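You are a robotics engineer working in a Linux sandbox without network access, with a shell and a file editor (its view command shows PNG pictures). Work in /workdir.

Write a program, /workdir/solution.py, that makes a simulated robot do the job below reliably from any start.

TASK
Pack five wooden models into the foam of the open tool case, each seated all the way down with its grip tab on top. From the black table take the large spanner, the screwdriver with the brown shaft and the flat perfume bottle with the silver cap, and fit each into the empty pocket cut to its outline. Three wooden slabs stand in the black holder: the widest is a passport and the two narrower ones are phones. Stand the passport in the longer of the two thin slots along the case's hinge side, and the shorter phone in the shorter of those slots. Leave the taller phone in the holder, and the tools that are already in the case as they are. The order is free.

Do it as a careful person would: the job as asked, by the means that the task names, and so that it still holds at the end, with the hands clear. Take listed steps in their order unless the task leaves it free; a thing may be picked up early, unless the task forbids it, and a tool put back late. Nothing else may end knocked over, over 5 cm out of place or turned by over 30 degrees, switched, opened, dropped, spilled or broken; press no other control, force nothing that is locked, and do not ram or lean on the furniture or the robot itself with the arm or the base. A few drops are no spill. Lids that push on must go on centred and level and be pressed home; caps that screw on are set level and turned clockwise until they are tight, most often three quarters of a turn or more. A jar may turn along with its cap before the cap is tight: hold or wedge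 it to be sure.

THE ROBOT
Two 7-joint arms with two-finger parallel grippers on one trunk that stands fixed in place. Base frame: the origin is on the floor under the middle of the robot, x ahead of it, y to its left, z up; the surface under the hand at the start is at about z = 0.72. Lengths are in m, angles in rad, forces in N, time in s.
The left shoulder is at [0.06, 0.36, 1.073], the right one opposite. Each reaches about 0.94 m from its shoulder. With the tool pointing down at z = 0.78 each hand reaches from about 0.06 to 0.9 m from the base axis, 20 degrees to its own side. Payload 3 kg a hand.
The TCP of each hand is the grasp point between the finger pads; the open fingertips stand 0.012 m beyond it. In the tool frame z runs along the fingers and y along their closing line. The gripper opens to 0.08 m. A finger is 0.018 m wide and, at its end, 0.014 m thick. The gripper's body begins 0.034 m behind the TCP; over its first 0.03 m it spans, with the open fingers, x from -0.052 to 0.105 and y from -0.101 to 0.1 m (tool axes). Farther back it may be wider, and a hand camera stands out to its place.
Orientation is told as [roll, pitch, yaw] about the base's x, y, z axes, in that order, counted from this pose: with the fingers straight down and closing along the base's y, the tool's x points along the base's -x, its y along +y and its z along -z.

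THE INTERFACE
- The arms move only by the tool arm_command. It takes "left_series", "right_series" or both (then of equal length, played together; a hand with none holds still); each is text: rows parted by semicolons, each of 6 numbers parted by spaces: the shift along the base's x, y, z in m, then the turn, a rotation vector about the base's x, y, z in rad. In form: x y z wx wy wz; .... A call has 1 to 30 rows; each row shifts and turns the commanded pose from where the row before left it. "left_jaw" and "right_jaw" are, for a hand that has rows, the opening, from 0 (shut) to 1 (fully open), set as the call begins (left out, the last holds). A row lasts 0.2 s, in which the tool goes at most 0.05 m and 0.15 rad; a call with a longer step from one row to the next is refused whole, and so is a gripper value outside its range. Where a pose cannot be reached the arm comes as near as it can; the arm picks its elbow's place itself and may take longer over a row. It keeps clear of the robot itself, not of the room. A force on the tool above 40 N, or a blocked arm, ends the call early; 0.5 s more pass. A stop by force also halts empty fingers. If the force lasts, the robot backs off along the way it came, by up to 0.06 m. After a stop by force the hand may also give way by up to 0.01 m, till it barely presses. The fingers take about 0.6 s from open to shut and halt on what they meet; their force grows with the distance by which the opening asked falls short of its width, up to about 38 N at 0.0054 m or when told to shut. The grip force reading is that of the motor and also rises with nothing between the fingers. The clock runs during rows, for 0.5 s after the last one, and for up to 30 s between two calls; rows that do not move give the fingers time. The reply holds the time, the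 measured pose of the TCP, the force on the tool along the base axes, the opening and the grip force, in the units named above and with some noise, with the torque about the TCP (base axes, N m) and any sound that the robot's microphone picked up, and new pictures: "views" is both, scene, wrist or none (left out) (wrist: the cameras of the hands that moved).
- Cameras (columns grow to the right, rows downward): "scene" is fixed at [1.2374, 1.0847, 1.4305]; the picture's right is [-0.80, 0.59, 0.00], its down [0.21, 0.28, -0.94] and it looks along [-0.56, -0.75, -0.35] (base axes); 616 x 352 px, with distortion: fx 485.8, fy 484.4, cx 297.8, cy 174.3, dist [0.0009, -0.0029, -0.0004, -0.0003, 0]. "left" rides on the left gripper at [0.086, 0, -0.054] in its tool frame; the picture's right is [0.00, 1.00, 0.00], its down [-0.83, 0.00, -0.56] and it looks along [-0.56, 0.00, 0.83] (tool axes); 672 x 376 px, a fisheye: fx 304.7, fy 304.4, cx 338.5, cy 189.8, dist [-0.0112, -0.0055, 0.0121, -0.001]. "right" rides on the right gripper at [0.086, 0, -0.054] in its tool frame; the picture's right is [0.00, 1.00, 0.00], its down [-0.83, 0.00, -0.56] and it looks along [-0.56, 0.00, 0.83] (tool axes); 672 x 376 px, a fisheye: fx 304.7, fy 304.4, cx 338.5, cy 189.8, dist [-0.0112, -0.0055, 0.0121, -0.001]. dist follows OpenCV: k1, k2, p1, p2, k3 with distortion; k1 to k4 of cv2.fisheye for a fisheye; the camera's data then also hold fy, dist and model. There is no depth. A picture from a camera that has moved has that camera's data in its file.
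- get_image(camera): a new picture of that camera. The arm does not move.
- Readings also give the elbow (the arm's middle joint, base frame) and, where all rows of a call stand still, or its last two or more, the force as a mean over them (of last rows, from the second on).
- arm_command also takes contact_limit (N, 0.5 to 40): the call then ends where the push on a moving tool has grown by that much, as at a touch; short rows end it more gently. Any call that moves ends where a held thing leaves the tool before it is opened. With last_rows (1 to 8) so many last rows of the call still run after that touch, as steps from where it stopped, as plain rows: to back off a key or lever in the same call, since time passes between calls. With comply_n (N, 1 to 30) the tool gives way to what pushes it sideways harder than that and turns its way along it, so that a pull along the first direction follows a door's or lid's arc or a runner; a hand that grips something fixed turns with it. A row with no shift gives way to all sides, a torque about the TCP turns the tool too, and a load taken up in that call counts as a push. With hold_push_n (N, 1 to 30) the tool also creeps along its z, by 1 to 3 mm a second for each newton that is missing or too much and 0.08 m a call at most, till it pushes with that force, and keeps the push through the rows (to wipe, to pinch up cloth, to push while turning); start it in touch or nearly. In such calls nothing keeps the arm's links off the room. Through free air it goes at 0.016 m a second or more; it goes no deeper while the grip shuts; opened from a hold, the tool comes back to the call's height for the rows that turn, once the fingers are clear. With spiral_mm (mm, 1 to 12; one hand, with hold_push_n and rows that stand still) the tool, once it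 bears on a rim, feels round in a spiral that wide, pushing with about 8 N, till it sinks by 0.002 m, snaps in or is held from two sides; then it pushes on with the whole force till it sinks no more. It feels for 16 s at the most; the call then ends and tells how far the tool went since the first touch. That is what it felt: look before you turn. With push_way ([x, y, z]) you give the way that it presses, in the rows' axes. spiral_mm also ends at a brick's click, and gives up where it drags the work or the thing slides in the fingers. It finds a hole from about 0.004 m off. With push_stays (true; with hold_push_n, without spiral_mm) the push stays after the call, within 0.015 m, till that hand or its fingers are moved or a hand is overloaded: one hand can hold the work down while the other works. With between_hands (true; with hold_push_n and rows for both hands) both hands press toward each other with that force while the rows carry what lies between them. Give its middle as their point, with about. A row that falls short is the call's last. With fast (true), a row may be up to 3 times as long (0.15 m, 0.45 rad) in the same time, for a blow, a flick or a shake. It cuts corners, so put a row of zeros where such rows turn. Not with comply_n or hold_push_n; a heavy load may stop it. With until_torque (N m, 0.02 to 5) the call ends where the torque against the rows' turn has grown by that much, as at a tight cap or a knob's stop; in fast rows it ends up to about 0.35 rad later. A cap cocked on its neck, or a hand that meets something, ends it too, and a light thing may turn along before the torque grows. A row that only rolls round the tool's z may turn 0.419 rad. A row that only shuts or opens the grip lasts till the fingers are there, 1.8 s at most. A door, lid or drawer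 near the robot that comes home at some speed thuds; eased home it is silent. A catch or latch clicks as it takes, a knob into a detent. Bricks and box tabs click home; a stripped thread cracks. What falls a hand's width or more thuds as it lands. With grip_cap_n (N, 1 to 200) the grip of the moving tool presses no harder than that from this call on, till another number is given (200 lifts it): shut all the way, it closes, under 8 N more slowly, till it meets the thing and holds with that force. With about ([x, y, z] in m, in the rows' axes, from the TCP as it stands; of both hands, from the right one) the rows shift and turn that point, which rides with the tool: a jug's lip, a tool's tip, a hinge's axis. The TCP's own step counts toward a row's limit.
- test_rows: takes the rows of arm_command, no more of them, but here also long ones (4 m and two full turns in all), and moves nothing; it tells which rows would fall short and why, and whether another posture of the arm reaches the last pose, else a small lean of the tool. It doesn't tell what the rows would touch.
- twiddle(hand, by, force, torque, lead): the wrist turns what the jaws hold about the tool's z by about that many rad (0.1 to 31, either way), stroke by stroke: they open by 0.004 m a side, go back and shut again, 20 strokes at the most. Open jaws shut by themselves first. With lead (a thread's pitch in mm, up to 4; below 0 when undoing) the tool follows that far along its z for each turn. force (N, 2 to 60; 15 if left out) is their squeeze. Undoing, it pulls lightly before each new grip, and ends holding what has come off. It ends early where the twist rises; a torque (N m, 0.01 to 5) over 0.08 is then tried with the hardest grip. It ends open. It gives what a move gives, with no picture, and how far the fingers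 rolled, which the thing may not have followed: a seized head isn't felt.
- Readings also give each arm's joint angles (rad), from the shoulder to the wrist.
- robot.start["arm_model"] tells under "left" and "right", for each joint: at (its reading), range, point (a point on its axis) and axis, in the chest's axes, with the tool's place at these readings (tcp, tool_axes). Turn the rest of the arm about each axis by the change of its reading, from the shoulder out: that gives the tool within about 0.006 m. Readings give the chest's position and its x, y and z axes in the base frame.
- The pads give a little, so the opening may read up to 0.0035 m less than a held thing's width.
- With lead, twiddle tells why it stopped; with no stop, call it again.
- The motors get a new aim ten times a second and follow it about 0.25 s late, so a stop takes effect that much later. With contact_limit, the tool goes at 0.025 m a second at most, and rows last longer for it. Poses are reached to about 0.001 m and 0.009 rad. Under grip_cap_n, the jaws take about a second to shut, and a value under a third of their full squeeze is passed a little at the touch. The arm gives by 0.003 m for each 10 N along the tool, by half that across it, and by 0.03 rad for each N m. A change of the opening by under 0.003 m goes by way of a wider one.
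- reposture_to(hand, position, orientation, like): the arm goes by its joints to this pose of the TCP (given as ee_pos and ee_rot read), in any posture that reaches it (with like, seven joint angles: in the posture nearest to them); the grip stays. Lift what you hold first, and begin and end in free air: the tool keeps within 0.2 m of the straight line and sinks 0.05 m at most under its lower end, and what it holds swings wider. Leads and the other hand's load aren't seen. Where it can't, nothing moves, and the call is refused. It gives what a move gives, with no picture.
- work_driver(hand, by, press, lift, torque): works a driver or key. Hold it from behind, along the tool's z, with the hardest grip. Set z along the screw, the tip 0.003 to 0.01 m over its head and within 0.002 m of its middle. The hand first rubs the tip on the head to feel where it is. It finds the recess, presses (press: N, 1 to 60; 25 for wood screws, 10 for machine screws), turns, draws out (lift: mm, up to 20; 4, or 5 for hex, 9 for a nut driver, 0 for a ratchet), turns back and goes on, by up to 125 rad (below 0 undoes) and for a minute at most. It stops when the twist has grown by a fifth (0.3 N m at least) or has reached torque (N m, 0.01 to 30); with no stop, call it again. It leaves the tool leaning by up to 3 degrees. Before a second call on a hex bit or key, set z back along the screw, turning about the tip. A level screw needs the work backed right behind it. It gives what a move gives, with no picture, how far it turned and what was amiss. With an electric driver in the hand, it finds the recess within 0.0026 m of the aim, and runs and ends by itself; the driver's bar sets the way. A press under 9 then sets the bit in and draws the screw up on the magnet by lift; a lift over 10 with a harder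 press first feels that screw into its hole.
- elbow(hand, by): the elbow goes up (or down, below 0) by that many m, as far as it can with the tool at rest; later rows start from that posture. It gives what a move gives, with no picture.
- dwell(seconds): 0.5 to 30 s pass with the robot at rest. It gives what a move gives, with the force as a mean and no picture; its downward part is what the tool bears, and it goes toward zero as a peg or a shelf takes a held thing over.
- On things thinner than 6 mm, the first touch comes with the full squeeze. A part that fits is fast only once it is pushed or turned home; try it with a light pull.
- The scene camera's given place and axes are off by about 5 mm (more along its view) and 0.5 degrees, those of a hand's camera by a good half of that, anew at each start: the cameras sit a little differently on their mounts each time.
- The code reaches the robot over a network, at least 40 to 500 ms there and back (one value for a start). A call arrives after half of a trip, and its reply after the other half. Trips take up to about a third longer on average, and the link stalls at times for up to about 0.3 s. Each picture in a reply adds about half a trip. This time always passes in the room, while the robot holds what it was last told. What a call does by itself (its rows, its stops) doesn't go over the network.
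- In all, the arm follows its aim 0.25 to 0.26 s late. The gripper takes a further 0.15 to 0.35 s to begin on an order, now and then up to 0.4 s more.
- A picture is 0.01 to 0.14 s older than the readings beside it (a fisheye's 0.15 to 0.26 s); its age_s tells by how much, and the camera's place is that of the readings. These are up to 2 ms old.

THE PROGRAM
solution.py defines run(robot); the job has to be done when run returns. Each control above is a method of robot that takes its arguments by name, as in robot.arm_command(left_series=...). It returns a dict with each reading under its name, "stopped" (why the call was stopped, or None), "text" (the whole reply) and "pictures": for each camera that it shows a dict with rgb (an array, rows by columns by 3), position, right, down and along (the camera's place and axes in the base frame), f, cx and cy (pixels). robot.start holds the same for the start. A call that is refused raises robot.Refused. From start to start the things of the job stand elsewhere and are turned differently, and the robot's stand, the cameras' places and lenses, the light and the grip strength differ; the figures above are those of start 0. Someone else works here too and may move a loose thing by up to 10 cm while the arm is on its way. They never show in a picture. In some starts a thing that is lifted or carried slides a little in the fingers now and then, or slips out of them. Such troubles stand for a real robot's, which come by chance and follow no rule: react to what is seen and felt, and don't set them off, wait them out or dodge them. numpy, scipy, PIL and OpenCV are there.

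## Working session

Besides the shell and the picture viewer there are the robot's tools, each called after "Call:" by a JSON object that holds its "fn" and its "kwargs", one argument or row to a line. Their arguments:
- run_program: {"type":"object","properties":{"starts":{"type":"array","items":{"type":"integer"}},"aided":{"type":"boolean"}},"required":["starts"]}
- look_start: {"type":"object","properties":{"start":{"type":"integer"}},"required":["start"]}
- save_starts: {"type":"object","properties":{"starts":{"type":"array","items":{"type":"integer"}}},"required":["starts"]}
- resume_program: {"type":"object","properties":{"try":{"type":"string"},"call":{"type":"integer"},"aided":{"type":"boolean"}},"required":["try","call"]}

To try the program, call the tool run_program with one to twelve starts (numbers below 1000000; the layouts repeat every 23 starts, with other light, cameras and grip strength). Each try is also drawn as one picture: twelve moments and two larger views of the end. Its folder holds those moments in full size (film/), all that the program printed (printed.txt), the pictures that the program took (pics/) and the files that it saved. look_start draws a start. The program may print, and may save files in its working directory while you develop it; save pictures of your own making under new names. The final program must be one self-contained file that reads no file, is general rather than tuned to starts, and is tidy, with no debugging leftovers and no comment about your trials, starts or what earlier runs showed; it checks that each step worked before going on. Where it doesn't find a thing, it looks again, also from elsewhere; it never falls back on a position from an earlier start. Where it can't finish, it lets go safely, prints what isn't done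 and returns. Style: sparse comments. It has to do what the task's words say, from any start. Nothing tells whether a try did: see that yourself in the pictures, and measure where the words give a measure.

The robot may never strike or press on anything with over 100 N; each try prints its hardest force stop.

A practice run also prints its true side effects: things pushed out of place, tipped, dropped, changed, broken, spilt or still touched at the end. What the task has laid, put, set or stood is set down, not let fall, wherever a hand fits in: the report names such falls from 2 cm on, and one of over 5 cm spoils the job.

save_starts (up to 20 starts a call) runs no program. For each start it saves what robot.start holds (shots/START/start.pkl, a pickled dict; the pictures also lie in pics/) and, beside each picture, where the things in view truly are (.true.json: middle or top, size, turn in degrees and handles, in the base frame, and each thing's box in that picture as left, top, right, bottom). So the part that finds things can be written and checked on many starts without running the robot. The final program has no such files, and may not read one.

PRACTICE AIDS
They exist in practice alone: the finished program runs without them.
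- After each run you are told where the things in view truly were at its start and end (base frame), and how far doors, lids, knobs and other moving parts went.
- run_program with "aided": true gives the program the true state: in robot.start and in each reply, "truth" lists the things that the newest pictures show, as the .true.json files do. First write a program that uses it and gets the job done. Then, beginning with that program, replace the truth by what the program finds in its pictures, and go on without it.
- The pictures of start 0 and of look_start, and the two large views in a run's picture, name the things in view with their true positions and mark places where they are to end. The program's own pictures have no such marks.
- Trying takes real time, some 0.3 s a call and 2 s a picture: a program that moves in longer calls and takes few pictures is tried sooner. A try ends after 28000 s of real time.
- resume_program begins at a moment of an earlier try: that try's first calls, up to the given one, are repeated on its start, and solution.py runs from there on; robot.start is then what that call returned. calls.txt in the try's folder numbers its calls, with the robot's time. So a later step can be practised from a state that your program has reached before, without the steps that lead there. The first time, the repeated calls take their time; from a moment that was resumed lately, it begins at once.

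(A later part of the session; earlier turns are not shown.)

```bash
cd /workdir && sed -n 268,325p src/f_job.py; cat src/b_models.py
```

```text
            self.wary = False
        self.track_holder()

    def lose(self, model, *leads):
        """Marks a model as missing, together with the unpacked ones near it, which may have been moved as well."""
        place = origin(model.pose)
        for other in self.models:
            if other is model or other.pose is not None and not self.packed(other) and norm(origin(other.pose) - place) < 0.2:
                other.pose, other.leads, other.rechecked = None, [origin(other.pose), *leads], True

    def track_holder(self):
        """Outlines the holder round the slabs; later it goes along with the tall phone."""
        standing = [m for m in self.models if m.pose is not None and self.in_holder(m, m.pose)]
        if not standing:
            return
        anchor = standing[-1].pose
        mark = pose(origin(anchor) * (1, 1, 0) + TABLE_Z * Z, Z * heading(anchor))
        if self.holder_mark is None:
            feet = np.concatenate([carry(inverse(mark) @ m.pose, m.points[m.points[:, 2] < 0.05]) for m in standing]) / MM
            low, high = feet.min(0) - (18, 22, 0), feet.max(0) + (18, 22, 0)
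            self.holder = Boxes.spanning((low[0], high[0], low[1], high[1], 0, HOLDER_HEIGHT / MM)).at(mark)
            self.holder_mark = mark if len(standing) == 3 else None
            self.spare_slot = self.passport.pose if self.passport in standing else None
        elif self.tall_phone in standing and norm(origin(mark) - origin(self.holder_mark)) > 8 * MM:
            mark = max(self.turned_too(self.tall_phone, mark), key=lambda frame: frame[:3, 0] @ self.holder_mark[:3, 0])
            shift = mark @ inverse(self.holder_mark)
            self.holder, self.spare_slot, self.holder_mark = self.holder.at(shift), shift @ self.spare_slot, mark

    # ---- choosing a grip

    def turned_too(self, model, frame):
        return [frame, frame @ turn(Z, np.pi)] if model.slab else [frame]

    def free_places(self, model, rest):
        """Poses on the table at which the model, lying in this way, has room round it."""
        frames = np.array([placed(x, y, (TABLE_Z - FOAM_Z) / MM, yaw) @ rest for x, y, yaw in
                           itertools.product((-470, -530), range(80, 480, 60), range(0, 360, 30))])
        points = carry(frames, model.points)
        free = (self.furniture() + self.things(model)).distance(carry(self.case, points)).min(1) > 0.03
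        free &= TABLE_TOP.distance(points).max(1) < -0.015
        return list(self.case @ np.random.default_rng(0).permutation(frames[free])[:36])

    def stages(self, model):
        """Groups of places where the model can be set down for a new grip, each a step farther from being packed."""
        if model.slab and self.spare_slot is not None and self.vacant(model, self.spare_slot):
            yield self.turned_too(model, pose(origin(self.spare_slot), Z * heading(self.spare_slot)))
        for rest in model.rests[:3]:
            yield self.free_places(model, rest)

    def plans(self, model, grips, stages=()):
        """Plans to bring the model to its seat, best first; then plans to bring it to each group of stages."""
        others = self.obstacles(without=model)

        def strain(frame, among=True):
            return grips.strain(self.arms, frame, self.sunk(model, frame) + CLEARANCE, others + model.bulk.at(frame), among)

        stretch = [[norm(origin(model.pose) - arm.kinematics.points[0])] for arm in self.arms]
        pick = strain(model.pose) + grips.costs + 2 * np.array(stretch)


# ---------------------------------------------------------------- the things (mm)

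ALONG_X = pose(rotvec=(0, np.pi / 2, 0))
UPRIGHT = pose(rotvec=(np.pi / 2, 0, 0))
FOAM_Z = TABLE_Z + 208 * MM
HOLDER_FLOOR_Z = TABLE_Z + 24 * MM
HOLDER_HEIGHT = 79 * MM


def placed(x, y, z, yaw=0.0):
    return pose(np.multiply((x, y, z), MM), Z * yaw * DEG)


def spanner_outline(ring, ring_radius, jaw, jaw_radius, shaft, gap, apex, flank):
    def angle(side, radius):
        return np.arcsin(side / radius) / DEG

    return mirrored([(apex, 0), (flank, gap), arc(jaw, 0, jaw_radius, angle(gap, jaw_radius), 180 - angle(shaft, jaw_radius)),
                     arc(ring, 0, ring_radius, angle(shaft, ring_radius), 180)])


class Foam:
    """The outlines of the pockets. The case's frame lies in the middle of the foam's top, with the hinge toward -y."""

    def __init__(self):
        def groove(outline, frame=np.eye(4)):
            return prism(outline, 0, 0, frame, kind=GROOVE, ends=(1,), spacing=3)

        bottle = groove(rounded(-255.9, -155.6, -100.6, -32, 9.1))
        cap = groove(rounded(-228.9, -182.6, -129.6, -90, 10.2))
        handle = groove(rounded(-151.4, 0, -131.9, -107, 8.7))
        mirror = groove(rounded(-32.3, 114.2, -174.5, -64.1, 22.8))
        self.solid = Boxes()
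        self.edges = np.concatenate([
            groove(spanner_outline(-98.5, 35.7, 99.6, 37.1, 19, 10.2, 89.1, 96), placed(-124.4, 58.4, 0, 0.63)),
            groove(mirrored([(111.4, 11.7), (-4.3, 17.4), (-4.3, 26.2), (-111.3, 26.2)]), placed(-137, 131.3, 0, 180)),
            groove(np.array([(-207.1, -29), (-77.3, -29), (-77.3, 15.1), (-108.1, 15.1), (-108.1, 32.2), (-176.1, 32.2),
                             (-176.1, 15.1), (-207.1, 15.1)])),
            bottle[(bottle[:, 1] > -0.095) | (abs(bottle[:, 0] + 0.2065) > 0.0285)],
            cap[cap[:, 1] < -0.108],
            handle[handle[:, 0] < -0.038],
            mirror[(mirror[:, 0] > -0.025) | (abs(mirror[:, 1] + 0.12) > 0.018)],
            groove(rounded(-128.9, -88.1, -101.9, -37.4, 8.2)),
            groove(rounded(-247.3, -149.2, -160.8, -142.2)),
            groove(rounded(-131.1, -52.8, -159.2, -142.6)),
            groove(rounded(32.6, 101.2, -57.9, 10.6, 21.4))])


def bar(start, end, half):
    start, end = np.multiply(start, MM), np.multiply(end, MM)
    along = unit(end - start)
    frame = pose((start + end) / 2, unit(np.cross(Z, along)) * np.arccos(along[2]))
    return Boxes(frame, (half * MM, half * MM, norm(end - start) / 2))


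FOAM = Foam()
CASE = (Boxes.spanning((-342, 342, -258, 244, -163, 0), (-342, -327, -258, 244, 0, 13), (-342, 342, 229, 244, 0, 13),
                       (-342, 342, -262, -243, 0, 13), (-215, 215, 244, 264, -90, 10), (20, 342, -200, 190, 0, 25),
                       (-352, -290, 192, 254, -209, -100), (-352, -290, -268, -206, -209, -100))
        + Boxes.spanning((-346, 346, -140, 0, 0, 510)).at(placed(0, -262, 13) @ turn(X, 4 * DEG))
        + bar((-324, -45, 0), (-324, -298, 197), 10))
GLASS = Boxes.spanning((-400, 420, 925, 945, -209, 305), (-400, 420, -415, -395, -209, 305))
TABLE_TOP = Boxes.spanning((-650, 420, -390, 930, -300, 100))
TABLE = Boxes(pose((0, 0, TABLE_Z - 0.5)), (3, 3, 0.5))
HOLDER_SLOT = Boxes.spanning((-60, 60, -25, 25, 0, HOLDER_HEIGHT / MM + 2))
TRUNK = Boxes.spanning((-130, 10, -70, 70, 600, 1800), (-60, 145, 275, 445, 600, 1150), (-60, 145, -445, -275, 600, 1150))


class Model:
    """A wooden model: x runs along its grip tab, and z up from its underside.

    `rolls` are the angles about x at which it can lie. Each of the `pinches` is a closing line, the width along it,
    and the places where the fingers can close.
    """

    def __init__(self, name, edges, body, tab, rolls, pinches, seat=None, inset=1):
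        self.name, self.seat = name, seat
        self.tab = np.reshape(tab, (3, 2)) * MM
        self.height = self.tab[2, 1]
        self.slab = self.height > 0.1
        self.edges = np.concatenate([*edges, prism(rounded(*tab[:4]), *tab[4:], ends=(1,), spacing=1.5)])
        self.bulk = Boxes.spanning(*body, tab)
        self.solid = Boxes.spanning(*body).grown(np.multiply((inset, inset, 1), -MM)) + Boxes.spanning(tab).grown(-MM)
        self.points = self.bulk.skin(14 * MM)
        self.middle = (self.points.min(0) + self.points.max(0)) / 2
        self.rests = turn(X, np.multiply(rolls, DEG)) @ pose(-self.middle)
        self.rests[:, 2, 3] -= carry(self.rests, self.points)[..., 2].min(1)
        knob = [(np.mean(tab[:2]), np.mean(tab[2:4]), tab[5] - 6)]
        self.pinches = [*pinches, (X, tab[1] - tab[0], knob), (Y, tab[3] - tab[2], knob)]
        self.pose = None
        self.leads = []
        self.failures = []
        self.rechecked = False

    def flips(self, frame):
        """The pose with the body turned over about each of its axes."""
        return frame @ self.bulk.frames[0] @ turn(np.pi * np.eye(3), 1) @ inverse(self.bulk.frames[0])

    def lookalikes(self, frame):
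        """Poses that a fit may take for this one: shifted lengthwise, or with the two ends of the body swapped."""
        return [frame @ placed(along, 0, 0) for along in (10, -10, 20, -20)] + [self.flips(frame)[2]] * (not self.slab)


def spanner():
    hexagon = np.array([(15.8 * np.cos(a) - 98.5, 15.8 * np.sin(a)) for a in np.arange(6) * -60 * DEG])
    edges = [prism(spanner_outline(-98.5, 32, 100.7, 33.6, 15.2, 13.8, 85.5, 94.6), 0, 15), prism(hexagon, 0, 15, ends=(1,))]
    plan = [(-83, 86, -15, 15), (-129, -114, -12, 12), (-122, -75, 13, 23), (-122, -75, -23, -13), (-110, -87, 13, 31),
            (-110, -87, -31, -13), (76, 126, 14, 23), (76, 126, -23, -14), (88, 113, 14, 32), (88, 113, -32, -14)]
    pinches = [(Y, 30.4, [(x, 0, 7.5) for x in (-55, -25, 25, 55)]), (Y, 64, [(-98.5, 0, 7.5)]), (Y, 67, [(100.7, 0, 7.5)]),
               (Z, 15, [(-50, 0, 7.5), (50, 0, 7.5), *itertools.product((-98.5, 100), (-23, 23), [7.5])])]
    return Model('large spanner', edges, [(*p, 0, 15) for p in plan], (-28.2, 28.2, -3.3, 3.3, 15, 37),
                 (0, 90, -90, 143, -143), pinches, placed(-124.4, 58.9, -16, 0.63))


def screwdriver():
    def notch(x, y, outward):
        return arc(x + 0.6 * np.cos(outward * DEG), y + 0.6 * np.sin(outward * DEG), 3, outward - 101.5, outward - 258.5)

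    front, back, side = -7.6, -108.6, 20.4
    handle = mirrored([notch(front, 0, 0)[4:], notch(front, 12.4, 0), (front, side),
                       *(notch(x, side, 90) for x in np.linspace(-14.7, -101.5, 10)),
                       (back, side), notch(back, 12.4, 180), notch(back, 0, 180)[:4]])
    edges = [prism(handle, 31.3, 31.3, ends=(1,), spacing=2), prism(handle, 0, 0, ends=(0,), spacing=3),
             prism(rounded(back, front, -side, side), 0, 31.3, ends=()), prism(rounded(84, 108.4, -7.5, 7.5), 14, 17, ends=(1,)),
             prism(arc(0, 0, 14.1), -5, 76, placed(0, 0, 15.9) @ ALONG_X, taper=0.657, ends=())]
    body = [(back, front, -side, side, 0, 31.3), (-8, 36, -10, 10, 6, 26), (36, 82, -8, 8, 8, 24), (82, 108.4, -7.5, 7.5, 12, 17)]
    pinches = [(Y, 2 * side, [(x, 0, 18) for x in (-95, -58, -22)]), (Z, 31.3, [(-101, 0, 15.6), (-20, 0, 15.6)])]
    return Model('screwdriver', edges, body, (-88, -37, -3.3, 3.3, 31.3, 53), (0, 90, -90), pinches,
                 placed(-137, 131.3, -30, 180), inset=3)


def bottle():
    axis = placed(0, 0, 11) @ ALONG_X
    edges = [prism(rounded(-41.5, 19.8, -46.8, 46.8, 5.3), 0, 22), prism(arc(0, 0, 10.1), 19.8, 24.9, axis, ends=(1,)),
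             prism(arc(0, 0, 11.5), 26, 44.5, axis, kind=METAL, ends=(1,))]
    body = [(-41.5, 19.8, -46.8, 46.8, 0, 22), (19.8, 44.5, -8.5, 8.5, 2.5, 19.5)]
    shoulders = [(-10.85, -32, 11), (-10.85, 32, 11)]
    return Model('perfume bottle', edges, body, (-33.9, 15.3, -1.4, 5.2, 22, 47.2), (0, 90, -90, 149, -151),
                 [(X, 61.3, shoulders), (Z, 22, shoulders)], placed(-205.8, -77.1, -24, -90))


def slab(name, width, thickness, top, radius, tab, height, seat=None):
    w, t = width / 2, thickness / 2
    edges = [prism(rounded(-w, w, 0, top, radius), -t, t, UPRIGHT)]
    body = [(radius - w, w - radius, -t, t, 0, top), (-w, w, -t, t, radius, top - radius)]
    levels = (16, top / 2, top - 16)
    pinches = [(Y, thickness, list(itertools.product((12 - w, 0, w - 12), [0], levels)))]
    pinches += [(X, width, [(0, 0, z) for z in levels])] if width < 75 else []
    return Model(name, edges, body, (-tab / 2, tab / 2, -3.3, 3.3, top, height), (90, -90), pinches, seat)


def gripper_boxes(opening):
    gap = opening / 2 / MM
    finger = np.array([(-9, 9, gap, gap + 15, -7, 12), (-10, 10, gap + 5, gap + 21, -16, -5), (-11, 11, gap + 9, gap + 27, -36, -14)])
    other = finger[:, [0, 1, 3, 2, 4, 5]] * (1, 1, -1, -1, 1, 1)
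    return Boxes.spanning(*finger, *other, (-24, 24, -101, 101, -50, -34), (-32, 32, -102, 102, -100, -45))


FITTINGS = Boxes.spanning((66, 110, -18, 18, -88, -42), (32, 70, -14, 14, -100, -62), (-52, -32, -15, 15, -75, -38),
                          (-44, 44, -95, 95, -145, -100))
```

```bash
cd /workdir && cat dev/mock.py; cat dev/plan_test.py; cat dev/mc.py; cat dev/exp1.py; cat dev/build.py; cat dev/aid.py
```

```text
"""Kinematic stand-in: exercises the job logic with ideal vision. usage: mock.py layout [slip-rate] [seed] [nasty]"""
import lib
from lib import *
from plan_test import put, describe
import importlib
REAL=dict(move=None)
exec(compile(open('/workdir/src/e_hand.py').read(),'/workdir/src/e_hand.py','exec'),lib.__dict__)
class Refused(Exception): pass
class Mock:
    Refused=Refused
    def __init__(s,layout,rate=0,seed=0,nasty=0.0):
        s.start=start(layout); s.rate=rate; s.rnd=np.random.default_rng(seed); s.nasty=nasty
        w=s.w=lib.Job(s); o=offset(layout); w.case=pose(np.array([.913,-.077,.928])+o); w.wary=False
        put(w,truth(layout),o); s.arms={a.side:a for a in w.arms}; s.held={}; s.clock=0; s.n=0; s.slots=[m.pose for m in (w.passport,w.phone)]; s.hits=0; s.slips=0
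    def reply(s,stopped=None,views=()):
        r=dict(stopped=stopped,text='',clock=s.clock,pictures={}); s.n+=1; s.clock+=.8
        for h,a in s.arms.items():
            r[h+'_ee_pos']=origin(a.tool).copy(); r[h+'_ee_rot']=Rotation.from_matrix((a.tool@inverse(DOWN))[:3,:3]).as_euler('xyz'); r[h+'_joint angles']=a.joints.copy(); r[h+'_width']=a.width
            if h in views:
                ax=a.tool[:3,:3]@LENS_AXES; r['pictures'][h]=dict(s.start['pictures'][h],right=ax[:,0],down=ax[:,1],along=ax[:,2])
        return r
    def gap(s,m):
        w=s.w; P=carry(m.pose,m.points)
        for seat in [*w.turned_too(m,w.case@m.seat),*[f for p in s.slots for f in w.turned_too(m,p) if m.slab]]:
            d=difference(seat,m.pose)
            if norm(d[:2])<.006 and norm(d[3:])<.06: return d[2]
        return (TABLE+w.furniture()+w.things(m)).distance(P).min()
    def drop(s,m,at=None,rest=None):
        w=s.w; c=carry(m.pose,m.middle[None])[0] if at is None else at
        if at is None and w.sunk(m,m.pose)>.01:
            m.pose=shifted(m.pose,-s.gap(m)*Z); return
        for k in range(400):
            r=rest if rest is not None else m.rests[s.rnd.integers(len(m.rests))] if m.slab or s.rnd.random()<s.nasty else m.rests[0]
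            p=c+s.rnd.normal(0,.02+k*.0005,3); z=FOAM_Z if w.in_case(pose((*p[:2],FOAM_Z))) else TABLE_Z
            T=pose((*p[:2],z),Z*(heading(m.pose)+s.rnd.normal(0,1.0)))@r
            if (w.furniture()+w.things(m)).distance(carry(shifted(T,3*MM*Z),m.points)).min()>2*MM and TABLE_TOP.distance(carry(inverse(w.case)@T,m.middle[None]))[0]<0: break
        m.pose=T; print('   dropped',m.name,show(inverse(w.case)@T))
    def arm_command(s,views='none',contact_limit=None,**k):
        stopped=None
        for h,a in s.arms.items():
            if h+'_series' not in k: continue
            rows=np.array([r.split() for r in k[h+'_series'].split(';')],float); side=h
            if len(rows)>30 or norm(rows[:,:3]).max()>.05 or norm(rows[:,3:]).max()>.15: print('REFUSED'); raise Refused('step')
            if h+'_jaw' in k:
                a.width=k[h+'_jaw']*.08
                if not 0<=k[h+'_jaw']<=1: print('REFUSED'); raise Refused('jaw')
                if a.width==0:
                    for m in s.w.models:
                        for line,width,_ in m.pinches:
                            P=np.array(list(itertools.product((-8,0,8),np.arange(-40,40.1,.25),(0,6,11))))*MM
                            ins=P[m.bulk.at(m.pose).distance(carry(a.tool,P))<0]
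                            if len(ins) and abs(abs((m.pose[:3,:3]@line)@a.tool[:3,1])-1)<.01 and abs(np.ptp(ins[:,1])-width*MM)<4*MM: a.width=width*MM-.3*MM; s.held[h]=m,inverse(a.tool)@m.pose
                elif h in s.held:
                    m=s.held.pop(h)[0]
                    if all(m is not x[0] for x in s.held.values()):
                        g=s.gap(m)
                        if g>.004: print('   LET FALL',m.name,round(g,3)); s.drop(m)
            for row in rows:
                T=pose(rotvec=row[3:])@a.tool; T[:3,3]=origin(a.tool)+row[:3]; s.clock+=.2
                tr,pl=a.kinematics.follow(a.joints,np.array([[T,T]]))
                if pl.min()<0: print('   LIMIT',h); stopped='blocked'; break
                a.joints,a.tool=tr[0,-1],T
                m=s.held[h][0] if h in s.held else None
                if m: m.pose=T@s.held[h][1]
                o=s.arms['left' if h=='right' else 'right']
                ob=TABLE+s.w.furniture()+s.w.things(m)
                room=min(a.kinematics.room(a.joints,ob+o.kinematics.boxes(o.joints).grown(-.02))+.006,min(ob.distance(carry(T,p)).min() for p in hand_points(round(a.width+.0004,3),True)))
                if room<-.001: print('   COLLISION',s.n,h,round(room,4)); s.hits+=1
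                if m:
                    g=s.gap(m)
                    if g<=0 and contact_limit and row[2]<0:
                        a.tool=shifted(T,-g*Z); m.pose=a.tool@s.held[h][1]; stopped='touch'; break
                    if g<-.002: print('   LOAD HITS',s.n,m.name,round(g,4)); s.hits+=1
                    if g>.003 and abs(row).max()>0 and s.rnd.random()<s.rate:
                        del s.held[h]; a.width=0; s.slips+=1; s.drop(m); stopped='left the tool'; break
        return s.reply(stopped,[side] if views=='wrist' else [])
    def reposture_to(s,hand,position,orientation,like):
        a=s.arms[hand]; a.joints=np.array(like); a.tool=pose(position)@DOWN; s.clock+=3; return s.reply()
def near(m,T,guess,d=.03,a=.3):
    for F in R.w.turned_too(m,T):
        if norm(carry(F,m.middle[None])-carry(guess,m.middle[None]))[0]<d and norm(difference(F,guess)[3:])<a: return F
class FakeFit(lib.Fit):
    def __init__(s,views,shape,guess,*a,**k):
        s.count=200
        if shape is lib.FOAM: s.pose,s.match=R.w.case,.9; return
        m=next(m for m in R.w.models if m.name==shape.name); F=near(m,m.pose,guess)
        seen=any(v.shows(carry(m.pose,m.points),k.get('screens',Boxes())).mean()>.1 for v in views)
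        s.pose,s.match=(F,.9) if F is not None and seen else (guess,.15)
def fake_candidates(model,field,region,rest):
    m=next(m for m in R.w.models if m.name==model.name); x,y,_=carry(m.pose,m.middle[None])[0]
    return [m.pose] if region[0]<x<region[1] and region[2]<y<region[3] and abs(origin(m.pose)-origin(rest))[2]<.003 and m.pose[2,2]>.99 else []
def fake_stray(views,screens,things,furniture,region,height):
    C=[carry(m.pose,m.middle[None])[0] for m in R.w.to_pack]
    return [c for c in C if region[0]<c[0]<region[1] and region[2]<c[1]<region[3] and 0<c[2]-height<.17 and things.distance(c)>0]
lib.stray_wood=fake_stray
lib.silhouette_poses=lambda model,views,things,solid,middle:[T if norm(carry(T,model.middle[None])[0]-middle)<.01 else pose() for T in [next(m for m in R.w.models if m.name==model.name).pose]]
lib.Fit=FakeFit; lib.candidates=fake_candidates; lib.find_case=lambda v:R.w.case
_choose=lib.Job.choose
def choose(self,m):
    t=time.time(); p=_choose(self,m); print('PLAN',m.name[-8:],describe(p,m) if p else 'NONE','t%.0f cpu%.0f'%(R.clock,time.time()-t),flush=True); return p
lib.Job.choose=choose
def setback(self,*a): Exception.__init__(self,*a); print('  SETBACK',a[0],flush=True)
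lib.Setback.__init__=setback
import traceback
def guard(f):
    def g(*a,**k):
        try: return f(*a,**k)
        except lib.Setback: raise
        except Exception: print(traceback.format_exc()); raise
    return g
for n in 'transfer search choose inspect deliver find_the_case'.split(): setattr(lib.Job,n,guard(getattr(lib.Job,n)))
def make(*a):
    global R
    R=Mock(*a); return R
if __name__=='__main__':
    a=[eval(x) for x in sys.argv[1:]]; make(*a); t=time.time()
    lib.run(R); print('END',a,[int(R.w.packed(m)) for m in R.w.to_pack],'calls',R.n,'clock %.0f'%R.clock,'slips',R.slips,'hits',R.hits,'cpu %.0f'%(time.time()-t))
from lib import *
import lib
class R: pass
def fake_move(self,poses,step=.03,angle=.12,look=False):
    way=spread([self.tool,*poses],.02,.08); tr,pl=self.kinematics.follow(self.joints,way[None])
    if pl.min()<0: print('   LIMIT',pl.min())
    self.joints=tr[0,-1]; self.tool=way[-1]
Arm.move=fake_move
Arm.look=lambda s: 1
def setup(s):
    r=R(); r.start=start(s); j=Job(r); th=truth(s); o=offset(s)
    j.case=pose(np.array([.913,-.077,.928])+o); j.wary=False
    for a in j.arms: a.case=j.case
    return j,th,o
def put(j,th,o):
    for m,n in ((j.spanner,'large wooden spanner'),(j.screwdriver,'wooden screwdriver')):
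        m.pose=pose((*th[n]['centre'][:2],.72),Z*th[n]['yaw']*DEG)
    j.bottle.pose=pose(np.array([.349,.058,.72])+o,Z*-91.6*DEG)
    for m,p in ((j.passport,(.408,-.113)),(j.phone,(.408,-.256)),(j.tall_phone,(.436,-.256))): m.pose=pose(np.array([*p,.744])+o,Z*90*DEG)
    j.track_holder()
def describe(plan,m):
    z=plan.hold[:3,2]; return '%s %s yaw %.0f tilt %.0f at %s -> %s'%(plan.arm.side,'w%.0f'%(plan.width*1e3),(heading(plan.hold[:,1:])/DEG-90)%360,np.arcsin(plan.hold[2,0])/DEG,np.round((origin(plan.hold)-Z*m.height)*1e3),'seat' if np.allclose(origin(plan.target),origin(m.seat)) else 'STAGE '+show(plan.target))
def simulate(j,models,verbose=True):
    for m in models:
        for k in range(3):
            t=time.time()
            try:
                plan=j.choose(m)
                if plan is None: raise Setback('no plan')
                a=plan.arm; j.make_room(a); j.go_to(a,a.ready)
            except Setback as e: print('  FAIL',m.name,e,round(time.time()-t,1)); break
            a.joints=a.ready_joints; way=j.way_in(a,a.joints,a.tool,m.pose@plan.hold,plan.opening)[0]
            a.opening=plan.opening; a.move([*way,m.pose@plan.hold]); q0=a.joints
            w=j.way_out(a,a.joints,m,m.pose,plan.hold,plan.opening,a.case@plan.target)
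            if not w: print('  FAIL way out'); break
            a.move([*w[0],*w[1][1:],a.case@plan.target@plan.hold]); ex=origin(w[0][-1])-origin(m.pose@plan.hold); m.pose=a.case@plan.target; q1=a.joints
            a.move([shifted(a.tool,.045*Z)])
            if verbose: print('  ',m.name[-8:],describe(plan,m),'exit',np.round(ex*1e3),'q3,4: %.2f %.2f'%(q1[2],q1[3]),'%.2f %.2f'%(q0[2],q0[3]),round(time.time()-t,1),flush=True)
            if j.packed(m): break
if __name__=='__main__':
  for s in map(int,sys.argv[1:]):
    j,th,o=setup(s); print('== start',s,o*1e3); t=time.time()
    put(j,th,o); simulate(j,j.to_pack)
"""coverage of the planner: mc.py kind first last"""
from plan_test import *
def scene(kind,k):
    rnd=np.random.default_rng(k); s=k%23; j,th,o=setup(s); put(j,th,o)
    m={'moved':[j.spanner,j.screwdriver,j.spanner,j.screwdriver,j.bottle],'tipped':[j.spanner,j.screwdriver,j.bottle],'slab':[j.passport,j.phone]}[kind]; m=m[rnd.integers(len(m))]
    for p in j.to_pack[:j.to_pack.index(m)]: p.pose=j.case@p.seat
    c=carry(m.pose,m.middle[None])[0]
    if m is j.phone and rnd.random()<.5: c=origin(j.spare_slot)
    for _ in range(999):
        a=rnd.uniform(0,7); d=np.array([np.cos(a),np.sin(a),0])
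        if kind=='moved': T=shifted(m.pose,rnd.uniform(.05,.1)*d)
        elif kind=='tipped': T=pose((c+rnd.uniform(0,.05)*d)*(1,1,0)+TABLE_Z*Z,Z*(heading(m.pose)+rnd.normal(0,.3)))@m.rests[rnd.integers(1,len(m.rests))]
        else: T=pose((c+rnd.uniform(.06,.16)*d)*(1,1,0)+TABLE_Z*Z,Z*a+Z*np.pi/2+Z*rnd.normal(0,.6)+Z*np.pi*(rnd.random()<.3))@m.rests[0]
        P=carry(T,m.points)
        if (j.furniture()+j.things(m)).distance(P).min()>(.01 if kind=='moved' else -.005) and TABLE_TOP.distance(carry(inverse(j.case),P)).max()<0: break
    m.pose=T; return j,m,s
if __name__=='__main__':
  kind=sys.argv[1]
  for k in range(int(sys.argv[2]),int(sys.argv[3])):
    j,m,s=scene(kind,k); t=time.time(); out=[]; p0=show(inverse(j.case)@m.pose@pose(m.middle))
    for _ in range(4):
        p=j.choose(m)
        if p is None: out.append('NONE'); break
        m.pose=j.case@p.target; out.append(p.arm.side[0]+'w%.0f'%(p.width*1e3))
        if j.packed(m): break
    print(k,m.name[-7:],p0,*out,'' if j.packed(m) else 'FAIL','%.0fs'%(time.time()-t),flush=True)
# ---- experiment: press-drag
def run(robot):
    global SPY
    spy=SPY=Spy(robot); j=Job(spy); j.find_the_case(); j.wary=False
    for a in j.arms: a.case=j.case
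    T=lambda n:SPY.truth[n][1]
    j.make_room(j.left); a=j.left
    for name,z,cases in (('large wooden spanner',.735,[(45,0,8,(-.05,0)),(45,20,4,(0,.05)),(0,0,8,(-.03,.03)),(45,0,15,(.03,0))]),):
        for off,tilt,force,d in cases:
            t=T(name); c=np.array(t['centre']); y=t['yaw']*DEG; top=z if off else .757
            p=np.r_[c[:2]-off*MM*np.array([np.cos(y),np.sin(y)]),top+.012]
            tool=shifted(facing(0,tilt*DEG),p)
            a.open(0); j.go_to(a,shifted(tool,.07*Z)); a.move([shifted(tool,.012*Z)],.015)
            r=a.feel(shifted(tool,6*MM*Z),overshoot=.018); p0=origin(a.tool)
            builtins.print('touch',r,p0-p,a.reply['left_force'])
            a.command(np.zeros((3,6)),hold_push_n=force,push_way=[0,0,-1]); builtins.print(' pressed',origin(a.tool)-p0,a.reply['left_force'])
            a.command(np.tile([*np.divide(d,10),0,0,0,0],(10,1)),hold_push_n=force,push_way=[0,0,-1],views='wrist'); builtins.print(' dragged',origin(a.tool)-p0,a.reply['left_force'],a.reply['stopped'])
            a.move([shifted(a.tool,.06*Z)],.015,look=True); u=T(name)
            builtins.print(' thing',np.round(np.array(u['centre'])-c,3),u['yaw']-t['yaw'],u['tilt'],'wanted',d)
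import glob,sys
src=''.join(open(f).read() for f in sorted(glob.glob('/workdir/src/*.py')))
if len(sys.argv)>1: src+='\n\n'+''.join(open('/workdir/dev/'+f+'.py').read() for f in sys.argv[1:])
open('/workdir/solution.py','w').write(src)
# ---- development logging
import pickle, time, traceback
NAMES={'large spanner':'large wooden spanner','screwdriver':'wooden screwdriver','perfume bottle':'wooden perfume bottle','passport':'wooden passport','short phone':'small wooden phone','tall phone':'large wooden phone'}
def show(T): return '(%.1f %.1f %.1f|%.1f %.1f %.1f)'%(*origin(T)*1e3,*Rotation.from_matrix(T[:3,:3]).as_euler('xyz')/DEG) if T is not None else 'None'
def six(d): return ' '.join('%.1f'%v for v in d*([1e3]*3+[1/DEG]*3))
import builtins
def print(*a):
    with open('log.txt','a') as f: builtins.print(*a,file=f)
    if str(a[0]).startswith(('Not done','Traceback','calls')): builtins.print(*a)
class Spy:
    def __init__(s,robot): s.r=robot; s.start=robot.start; s.Refused=robot.Refused; s.log=[robot.start]; s.n=0; s.last=robot.start; s.fits=[]; s.times=[]; s.truth={}; s.note(robot.start)
    def note(s,r):
        for x in r.get('truth') or []:
            if isinstance(x,dict) and 'centre' in x: s.truth[x['name']]=(s.n,x)
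    def __getattr__(s,name):
        def call(**k):
            t=time.time(); r=getattr(s.r,name)(**k); s.n+=1; s.times.append((time.time()-t,r['clock']-s.last['clock'],len(r.get('pictures') or ()))); s.last=r; s.note(r)
            if r.get('pictures'): s.log.append(r); r['call']=s.n
            if r.get('stopped') and ('contact_limit' not in k or 'left the' in r['stopped']): print('   STOP',s.n,r['stopped'][:90],r['left_ee_pos'],r['right_ee_pos'])
            if 'sound' in r['text'].lower() or 'heard' in r['text'].lower(): print('   SOUND',s.n,[l[:150] for l in r['text'].split('\n') if 'sound' in l.lower() or 'heard' in l.lower()])
            if name!='arm_command': print('   call',s.n,name)
            return r
        return call
def versus(model,T):
    n,t=SPY.truth.get(NAMES[model.name],(None,None))
    if t is None or T is None: return ''
    return 'true%s-est %s yaw %s tilt %s'%('' if n==SPY.n else '@%d'%n,np.round((np.array(t['centre'])-carry(T,np.array([[0,0,model.height/2]]))[0])*1e3,1),t.get('yaw'),t.get('tilt'))
_refine=Job.refine
def refine(self,model,views,guess,slack=None,**o):
    f=_refine(self,model,views,guess,slack,**o)
    if len(views)==1: print('  fit',SPY.n,model.name[-8:],show(f.pose),'m %.2f n %d'%(f.match,f.count),'moved',six(difference(guess,f.pose)),versus(model,f.pose))
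    model.tried=getattr(model,'tried',[])+[round(f.score,2)]
    SPY.fits.append((model.name,[id(v.picture) for v in views],guess,f.pose))
    return f
Job.refine=refine
_rec=Job.recognise
def recognise(self,views,region,height):
    ms=self.missing()
    for m in ms: m.tried=[]
    _rec(self,views,region,height)
    for m in ms: print('FOUND',SPY.n,len(views),round(height,2),m.name[-8:],show(m.pose),m.tried,versus(m,m.pose))
Job.recognise=recognise
_choose=Job.choose
def choose(self,m):
    t=time.process_time(); p=_choose(self,m)
    if p is None: print('SETBACK',SPY.n,'NO PLAN',m.name,show(inverse(self.case)@m.pose),'cpu %.0f'%(time.process_time()-t)); return
    print('PLAN',SPY.n,m.name,'%s %s yaw %.0f tilt %.0f'%(p.arm.side,'w%.0f'%(p.width*1e3),(heading(p.hold[:,1:])/DEG-90)%360,np.arcsin(p.hold[2,0])/DEG),show(p.target),'t',SPY.last['clock'],'cpu %.0f'%(time.process_time()-t))
    return p
Job.choose=choose
_cal=Job.calibrate
def calibrate(self,arm):
    _cal(self,arm); print('CAL',arm.side,show(arm.case),np.round(origin(inverse(Camera().mount)@arm.camera.mount)*1e3,1),np.round(rotvec(arm.camera.mount)*1e3,1),round(float(arm.camera.blue_gain),3),round(arm.camera.green_gain,3))
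Job.calibrate=calibrate
_tc=Job.track_case
def track_case(self,arm,view):
    c=arm.case; _tc(self,arm,view); d=difference(c,arm.case)
    if norm(d[:3])>.001 or norm(d[3:])>.003 or c is arm.case: print('   case',SPY.n,six(d))
Job.track_case=track_case
_open=Arm.open
def open_(self,o):
    _open(self,o)
    if o==0: print('   shut',SPY.n,self.width,self.reply[self.side+'_finger_force'],self.reply[self.side+'_force'])
Arm.open=open_
_feel=Arm.feel
def feel(self,goal,overshoot=0):
    r=_feel(self,goal,overshoot)
    if r or overshoot: print('   feel',SPY.n,r,six(difference(shifted(goal,-overshoot/3*Z),self.tool)),self.reply[self.side+'_force'])
    return r
Arm.feel=feel
def setback(self,*a): Exception.__init__(self,*a); print('SETBACK',SPY.n,str(a[0])[:100])
Setback.__init__=setback
def guard(f):
    def g(*a,**k):
        try: return f(*a,**k)
        except Setback: raise
        except Exception: print(traceback.format_exc()); raise
    return g
for n in 'transfer search choose inspect deliver find_the_case'.split(): setattr(Job,n,guard(getattr(Job,n)))
_run=run
def run(robot):
    global SPY
    spy=SPY=Spy(robot); t=time.process_time(); w=time.time()
    try: _run(spy)
    except BaseException: print(traceback.format_exc()[-300:])
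    T=np.array(spy.times); c=np.linalg.lstsq(np.c_[np.ones(len(T)),T[:,1:]],T[:,0],rcond=None)[0]
    print('calls',spy.n,'pictures',len(spy.log),'cpu',round(time.process_time()-t),'clock',spy.last['clock'],'wall',round(time.time()-w),'per call/s/pic',c.round(2))
    ids={id(p):(k,h) for k,r in enumerate(spy.log) for h,p in r['pictures'].items()}
    pickle.dump(spy.log,open('log.pkl','wb')); pickle.dump([(n,[ids[i] for i in v],g,p) for n,v,g,p in spy.fits],open('fits.pkl','wb'))
```

```bash
cd /workdir && cat src/a_geometry.py; cat dev/dg.sh; cat dev/edit.py; cat dev/drop.py
```

```text
"""Packs the spanner, screwdriver, perfume bottle, passport and short phone into the foam of the tool case.

The hand cameras are calibrated on the foam, and every model is located by fitting its known outline to the
pictures. Grips and routes are chosen by simulating the arm among the things found.
"""
import collections
import contextlib
import functools
import itertools

import cv2
import numpy as np
from scipy import ndimage
from scipy.spatial.transform import Rotation

MM = 1e-3
DEG = np.pi / 180
TABLE_Z = 0.72
X, Y, Z = np.eye(3)


# ---------------------------------------------------------------- geometry

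def pose(position=(0, 0, 0), rotvec=(0, 0, 0)):
    position, rotvec = np.broadcast_arrays(np.asarray(position, float), np.asarray(rotvec, float))
    frame = np.zeros(position.shape[:-1] + (4, 4))
    frame[..., :3, :3] = Rotation.from_rotvec(np.array(rotvec).reshape(-1, 3)).as_matrix().reshape(frame.shape[:-2] + (3, 3))
    frame[..., :3, 3] = position
    frame[..., 3, 3] = 1
    return frame


def turn(axis, angle):
    return pose(rotvec=np.multiply.outer(angle, axis))


def inverse(frame):
    return np.linalg.inv(frame)


def carry(frame, points):
    return points @ np.swapaxes(frame[..., :3, :3], -1, -2) + frame[..., None, :3, 3]


def origin(frame):
    return frame[..., :3, 3]


def shifted(frame, offset):
    return pose(offset) @ frame


def rotvec(matrix):
    matrix = matrix[..., :3, :3]
    return Rotation.from_matrix(matrix.reshape(-1, 3, 3)).as_rotvec().reshape(matrix.shape[:-2] + (3,))


def difference(start, end):
    """Shift and turn, in base axes, that lead from one pose to another."""
    spin = rotvec(end[..., :3, :3] @ np.swapaxes(start[..., :3, :3], -1, -2))
    return np.concatenate([origin(end) - origin(start), spin], -1)


def heading(frame):
    return np.arctan2(frame[..., 1, 0], frame[..., 0, 0])


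def norm(vectors):
    return np.linalg.norm(vectors, axis=-1)


def unit(vectors):
    return vectors / (norm(vectors)[..., None] + 1e-12)


def dot(a, b):
    return (a * b).sum(-1)


def pierce(to_box, half, eye, rays):
    """Whether the rays (columns) from the eye pass through a box before they end."""
    pace = 1 / (to_box[..., :3, :3].astype(np.float32) @ rays + 1e-9)
    middle = -(to_box[..., :3, :] @ np.r_[eye, 1]).astype(np.float32)[..., None] * pace
    reach = half.astype(np.float32)[:, None] * abs(pace)
    return (middle - reach).max(-2).clip(0) < np.minimum((middle + reach).min(-2), 1)


class Boxes:
    """A set of oriented boxes."""

    def __init__(self, frames=(), halves=()):
        self.frames = np.reshape(frames, (-1, 4, 4))
        self.halves = np.reshape(halves, (-1, 3))

    @classmethod
    def spanning(cls, *spans):
        """Each span is x0, x1, y0, y1, z0, z1 in mm."""
        spans = np.reshape(spans, (-1, 3, 2)) * MM
        return cls(pose(spans.mean(2)), np.ptp(spans, axis=2) / 2)

    def __add__(self, other):
        return Boxes(np.concatenate([self.frames, other.frames]), np.concatenate([self.halves, other.halves]))

    def at(self, frame):
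        return Boxes(frame @ self.frames, self.halves)

    def grown(self, margin):
        return Boxes(self.frames, np.maximum(self.halves + margin, 0))

    def distance(self, points, cap=0.16):
        """Signed distance of each point to the nearest box, up to the cap."""
        flat = np.ascontiguousarray(points.reshape(-1, 3).T, np.float32)
        nearest = np.full(flat.shape[1], cap, np.float32)
        extents = (abs(self.frames[:, :3, :3]) @ self.halves[..., None])[..., 0] + cap
        near = ((origin(self.frames) + extents > flat.min(1)) & (origin(self.frames) - extents < flat.max(1))).all(1)
        for frame, half in zip(inverse(self.frames[near]).astype(np.float32), self.halves[near].astype(np.float32)):
            excess = abs(frame[:3, :3] @ flat + frame[:3, 3:]) - half[:, None]
            inside = np.minimum(excess.max(0), 0)
            nearest = np.minimum(nearest, np.sqrt(np.square(np.maximum(excess, 0)).sum(0)) + inside)
        return nearest.reshape(points.shape[:-1])

    def hide(self, eye, points):
        """Whether a box lies between the eye and each point."""
        rays = np.ascontiguousarray((points - eye).reshape(-1, 3).T, np.float32)
        hidden = np.zeros(rays.shape[1], bool)
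        if hidden.size and len(self.halves):
            to_box = inverse(self.frames)
            corners = np.array([(0, 0, 0), *itertools.product(*zip(rays.min(1), rays.max(1)))])
            hull = carry(to_box, eye + corners).astype(np.float32)
            near = ((hull.min(1) < self.halves) & (hull.max(1) > -self.halves)).all(1)
            for frame, half in zip(to_box[near], self.halves[near]):
                hidden |= pierce(frame, half, eye, rays)
        return hidden.reshape(points.shape[:-1])

    def skin(self, spacing):
        """Points that cover the faces of the boxes."""
        points = []
        for frame, half in zip(self.frames, self.halves):
            grid = np.array(list(itertools.product(*(np.linspace(-1, 1, int(2 * h / spacing) + 2) for h in half))))
            points.append(carry(frame, grid[abs(grid).max(1) == 1] * half))
        return np.concatenate(points)


def arc(x, y, radius, start=0, end=352.5):
    angles = np.linspace(start, end, int(abs(end - start) / 7.5 * min(1, (radius / 30) ** 0.5)) + 2) * DEG
    return np.c_[x + radius * np.cos(angles), y + radius * np.sin(angles)]


def rounded(x0, x1, y0, y1, radius=0.0):
    if not radius:
        return np.array([(x1, y1), (x0, y1), (x0, y0), (x1, y0)], float)
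    centres = rounded(x0 + radius, x1 - radius, y0 + radius, y1 - radius)
    return np.concatenate([arc(x, y, radius, 90 * k, 90 * k + 90) for k, (x, y) in enumerate(centres)])


def mirrored(half):
    """Completes an outline, given for y > 0 from +x to -x, by its mirror image."""
    half = np.vstack(half)
    return np.concatenate([half, (half * (1, -1))[half[:, 1] > 1e-6][::-1]])


def walk(outline, spacing):
    """Evenly spread points of a closed outline, with the direction at each."""
    sides = np.roll(outline, -1, 0) - outline
    reached = np.r_[0, np.cumsum(norm(sides))]
    count = round(reached[-1] / spacing)
    places = (np.arange(count) + 0.5) * reached[-1] / count
    side = np.searchsorted(reached, places) - 1
    directions = unit(sides)[side]
    return outline[side] + directions * (places - reached[side])[:, None], directions


WOOD, GROOVE, METAL = range(3)


def prism(outline, z0, z1, frame=np.eye(4), taper=1.0, kind=WOOD, spacing=2.5, ends=(0, 1)):
    """Edge samples of an extruded outline (mm, anticlockwise).

    Each row holds the point, the edge's direction, the normals of the two faces that meet there, and the kind.
    """
    rows = []

    def add(xy, share, direction, first, second):
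        xy, share = np.asarray(xy), np.broadcast_to(share, len(xy))
        points = np.c_[xy * (1 + (taper - 1) * share)[:, None], z0 + (z1 - z0) * share] * MM
        vectors = [np.broadcast_to(v, points.shape) @ frame[:3, :3].T for v in (direction, first, second)]
        rows.append(np.c_[carry(frame, points), *vectors, np.full(len(points), kind)])

    points, directions = walk(outline, spacing)
    directions = np.c_[directions, np.zeros(len(points))]
    for end in ends:
        add(points, end, directions, (2 * end - 1) * Z, np.cross(directions, Z))
    sides = np.c_[unit(np.roll(outline, -1, 0) - outline), np.zeros(len(outline))]
    count = max(8, round((z1 - z0) / spacing))
    for corner, before, after in zip(outline, np.roll(sides, 1, 0), sides):
        if z1 - z0 > 4 and np.cross(before, after)[2] > 0:
            add(np.tile(corner, (count, 1)), (np.arange(count) + 0.5) / count, Z, np.cross(before, Z), np.cross(after, Z))
    return np.concatenate(rows)
python /workdir/dev/digest.py "$@" | grep -vE '^ F1[89]/6v' | sed 's/the large spanner/SP/g; s/the short phone/PH/g; s/the passport/PP/g; s/the screwdriver/SD/g; s/the perfume bottle/BO/g; s/does not go down into its place/NOTDOWN/g; s/is not where it was/GONE/g; s/cannot be carried in this grip/NOCARRY/g; s/![0-9]* left the tool//g; s/ thud//g; s/  */ /g' | cut -c1-${W:-170} | awk -v N=${N:-22} '/^==/{n=0} {if(n++<N)print}'
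class Edit:
    def __init__(s,f): s.f='/workdir/'+f; s.s=open(s.f).read()
    def __enter__(s): return s
    def __exit__(s,t,*a):
        if t is None: open(s.f,'w').write(s.s)
    def sub(s,a,b):
        assert s.s.count(a)==1,(s.s.count(a),a); s.s=s.s.replace(a,b)
    def block(s,start,end,new):
        a=s.s.index(start); b=s.s.index(end,a) if end else len(s.s); s.s=s.s[:a]+new+s.s[b:]
# ---- practice only: lets each model fall once
class Stop(BaseException): pass
RND=None; DROPPED=set()
_bring=Job.bring
def bring(self,model,plan,target):
    global RND
    if RND is None: RND=np.random.default_rng(int(abs(SPY.start['left_ee_pos'][0])*1e4)+int(SPY.start['pictures']['left']['rgb'].sum()))
    if model.name not in DROPPED: plan.arm.fuse=int(RND.integers(8,32)); plan.arm.model=model
    try: return _bring(self,model,plan,target)
    finally: plan.arm.fuse=None
Job.bring=bring
_command=Arm.command
def command(self,rows,**o):
    if SPY.last['clock']>1600: raise Stop()
    fuse=getattr(self,'fuse',None)
    if fuse is None or fuse>=len(rows):
        if fuse is not None: self.fuse-=len(rows)
        return _command(self,rows,**o)
    if fuse: _command(self,rows[:fuse])
    print('SETBACK',SPY.n,'DROP at',np.round(origin(self.tool),2))
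    _command(self,rows[fuse:fuse+3],**{self.side+'_jaw':min(1,(self.width+.012)/WIDE)})
    _command(self,np.zeros((1,6)),**{self.side+'_jaw':0})
    DROPPED.add(self.model.name); self.fuse=None; self.reply['stopped']='left the tool'
Arm.command=command
```

```bash
cd /workdir && ls runs | tail -5; N=60 W=200 sh dev/dg.sh 014_start58; grep -h "PLAN.*spanner" runs/01[134]*/log.txt | awk '{print $5,$6,$7,$8,$9,$10}' | sort | uniq -c | sort -rn | head -40
```

```text
014_start66
014_start67
014_start68
014_start69
015_start5

== 014_start58 
 P18 bottle r w7 20 t79
 P37 ssport r w7 20 t149
 P53 phone l w41 -20 stage t193 cpu15
 P73 phone r w7 20 t262
 P91 driver r w7 25 t311
 P110 panner l w67 -0 stage t356 cpu25 !123 SP NOCARRY !123 SP NOCARRY feel125:T15.2
 F130/3v@0.72 anner 0.93 ;
 P130 panner r w67 10 stage t488 cpu18 !143 SP NOCARRY !143 SP NOCARRY feel145:T17.1
 F152/3v@0.72 anner 0.94 ;
 P152 panner r w67 -10 stage t614 cpu15 !162 SP NOCARRY !162 SP NOCARRY feel164:T16.0
 F170/3v@0.72 anner 0.93 ;
 P170 panner l w67 0 stage t724 !178 SP NOCARRY !178 SP NOCARRY feel180:T15.9
 F185/3v@0.72 anner 0.94 ;
 P185 panner l w67 10 stage t813 !194 SP NOCARRY !194 SP NOCARRY feel196:T16.0
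 F202/3v@0.72 anner 0.91 ;
 P202 panner l w67 30 stage t918 !211 SP NOCARRY !211 SP NOCARRY feel213:T18.8
 F218/3v@0.72 anner 0.92 ;
 P218 panner r w67 10 stage t1014 !228 SP NOCARRY !228 SP NOCARRY feel230:T16.4
 F237/3v@0.72 anner 0.91 ;
 P237 panner r w67 -10 stage t1112 cpu14 !247 SP NOCARRY !247 SP NOCARRY feel249:T16.4
 F255/3v@0.72 anner 0.92 ;
 P255 panner l w67 0 stage t1218 cpu13 !264 SP NOCARRY !264 SP NOCARRY feel266:T16.4
 F271/3v@0.72 anner 0.91 ;
 P271 panner l w64 30 stage t1303 !279 SP NOCARRY !279 SP NOCARRY feel281:T18.8
 F286/3v@0.72 anner 0.94 ;
 P286 panner l w64 -20 stage t1411 !295 SP NOCARRY !295 SP NOCARRY feel297:T16.9
 F302/3v@0.72 anner 0.94 ;
 P302 panner l w67 30 stage t1507 !312 SP NOCARRY !312 SP NOCARRY feel314:T19.0
 F319/3v@0.72 anner 0.92 ;
 P319 panner l w64 40 stage t1607 !330 SP NOCARRY !330 SP NOCARRY feel332:T35.7
 F337/3v@0.72 anner 0.93 ;
 P337 panner r w64 -10 stage t1703 !346 SP NOCARRY !346 SP NOCARRY feel347:T168.3
 F354/3v@0.72 anner 0.96 ;
 P354 panner r w56 45 t1806
 calls 375 pictures 136 cpu 1327 clock 1865.2 wall 4118
      5 right w7 yaw 0 tilt -5
      5 left w7 yaw 180 tilt 20
      4 right w7 yaw 180 tilt 15
      4 right w7 yaw 0 tilt -0
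      3 right w56 yaw 90 tilt -15
      3 left w7 yaw 0 tilt -10
      2 right w7 yaw 180 tilt 5
      2 right w7 yaw 0 tilt -15
      2 right w67 yaw 180 tilt -10
      2 right w67 yaw 0 tilt 10
      2 right w56 yaw 90 tilt -10
      2 right w56 yaw 270 tilt -5
      2 right w56 yaw 270 tilt -0
      2 left w7 yaw 180 tilt 30
      2 left w67 yaw 180 tilt 0
      2 left w67 yaw 0 tilt 30
      1 right w7 yaw 180 tilt 10
      1 right w67 yaw 0 tilt -0
      1 right w64 yaw 0 tilt -10
      1 right w56 yaw 270 tilt 45
      1 right w56 yaw 270 tilt 40
      1 right w56 yaw 270 tilt 25
      1 left w7 yaw 180 tilt 45
      1 left w7 yaw 180 tilt 25
      1 left w7 yaw 180 tilt 15
      1 left w7 yaw 0 tilt 20
      1 left w67 yaw 0 tilt 10
      1 left w67 yaw 0 tilt -0
      1 left w64 yaw 180 tilt 40
      1 left w64 yaw 180 tilt 30
      1 left w64 yaw 0 tilt -20
      1 left w56 yaw 90 tilt 45
```

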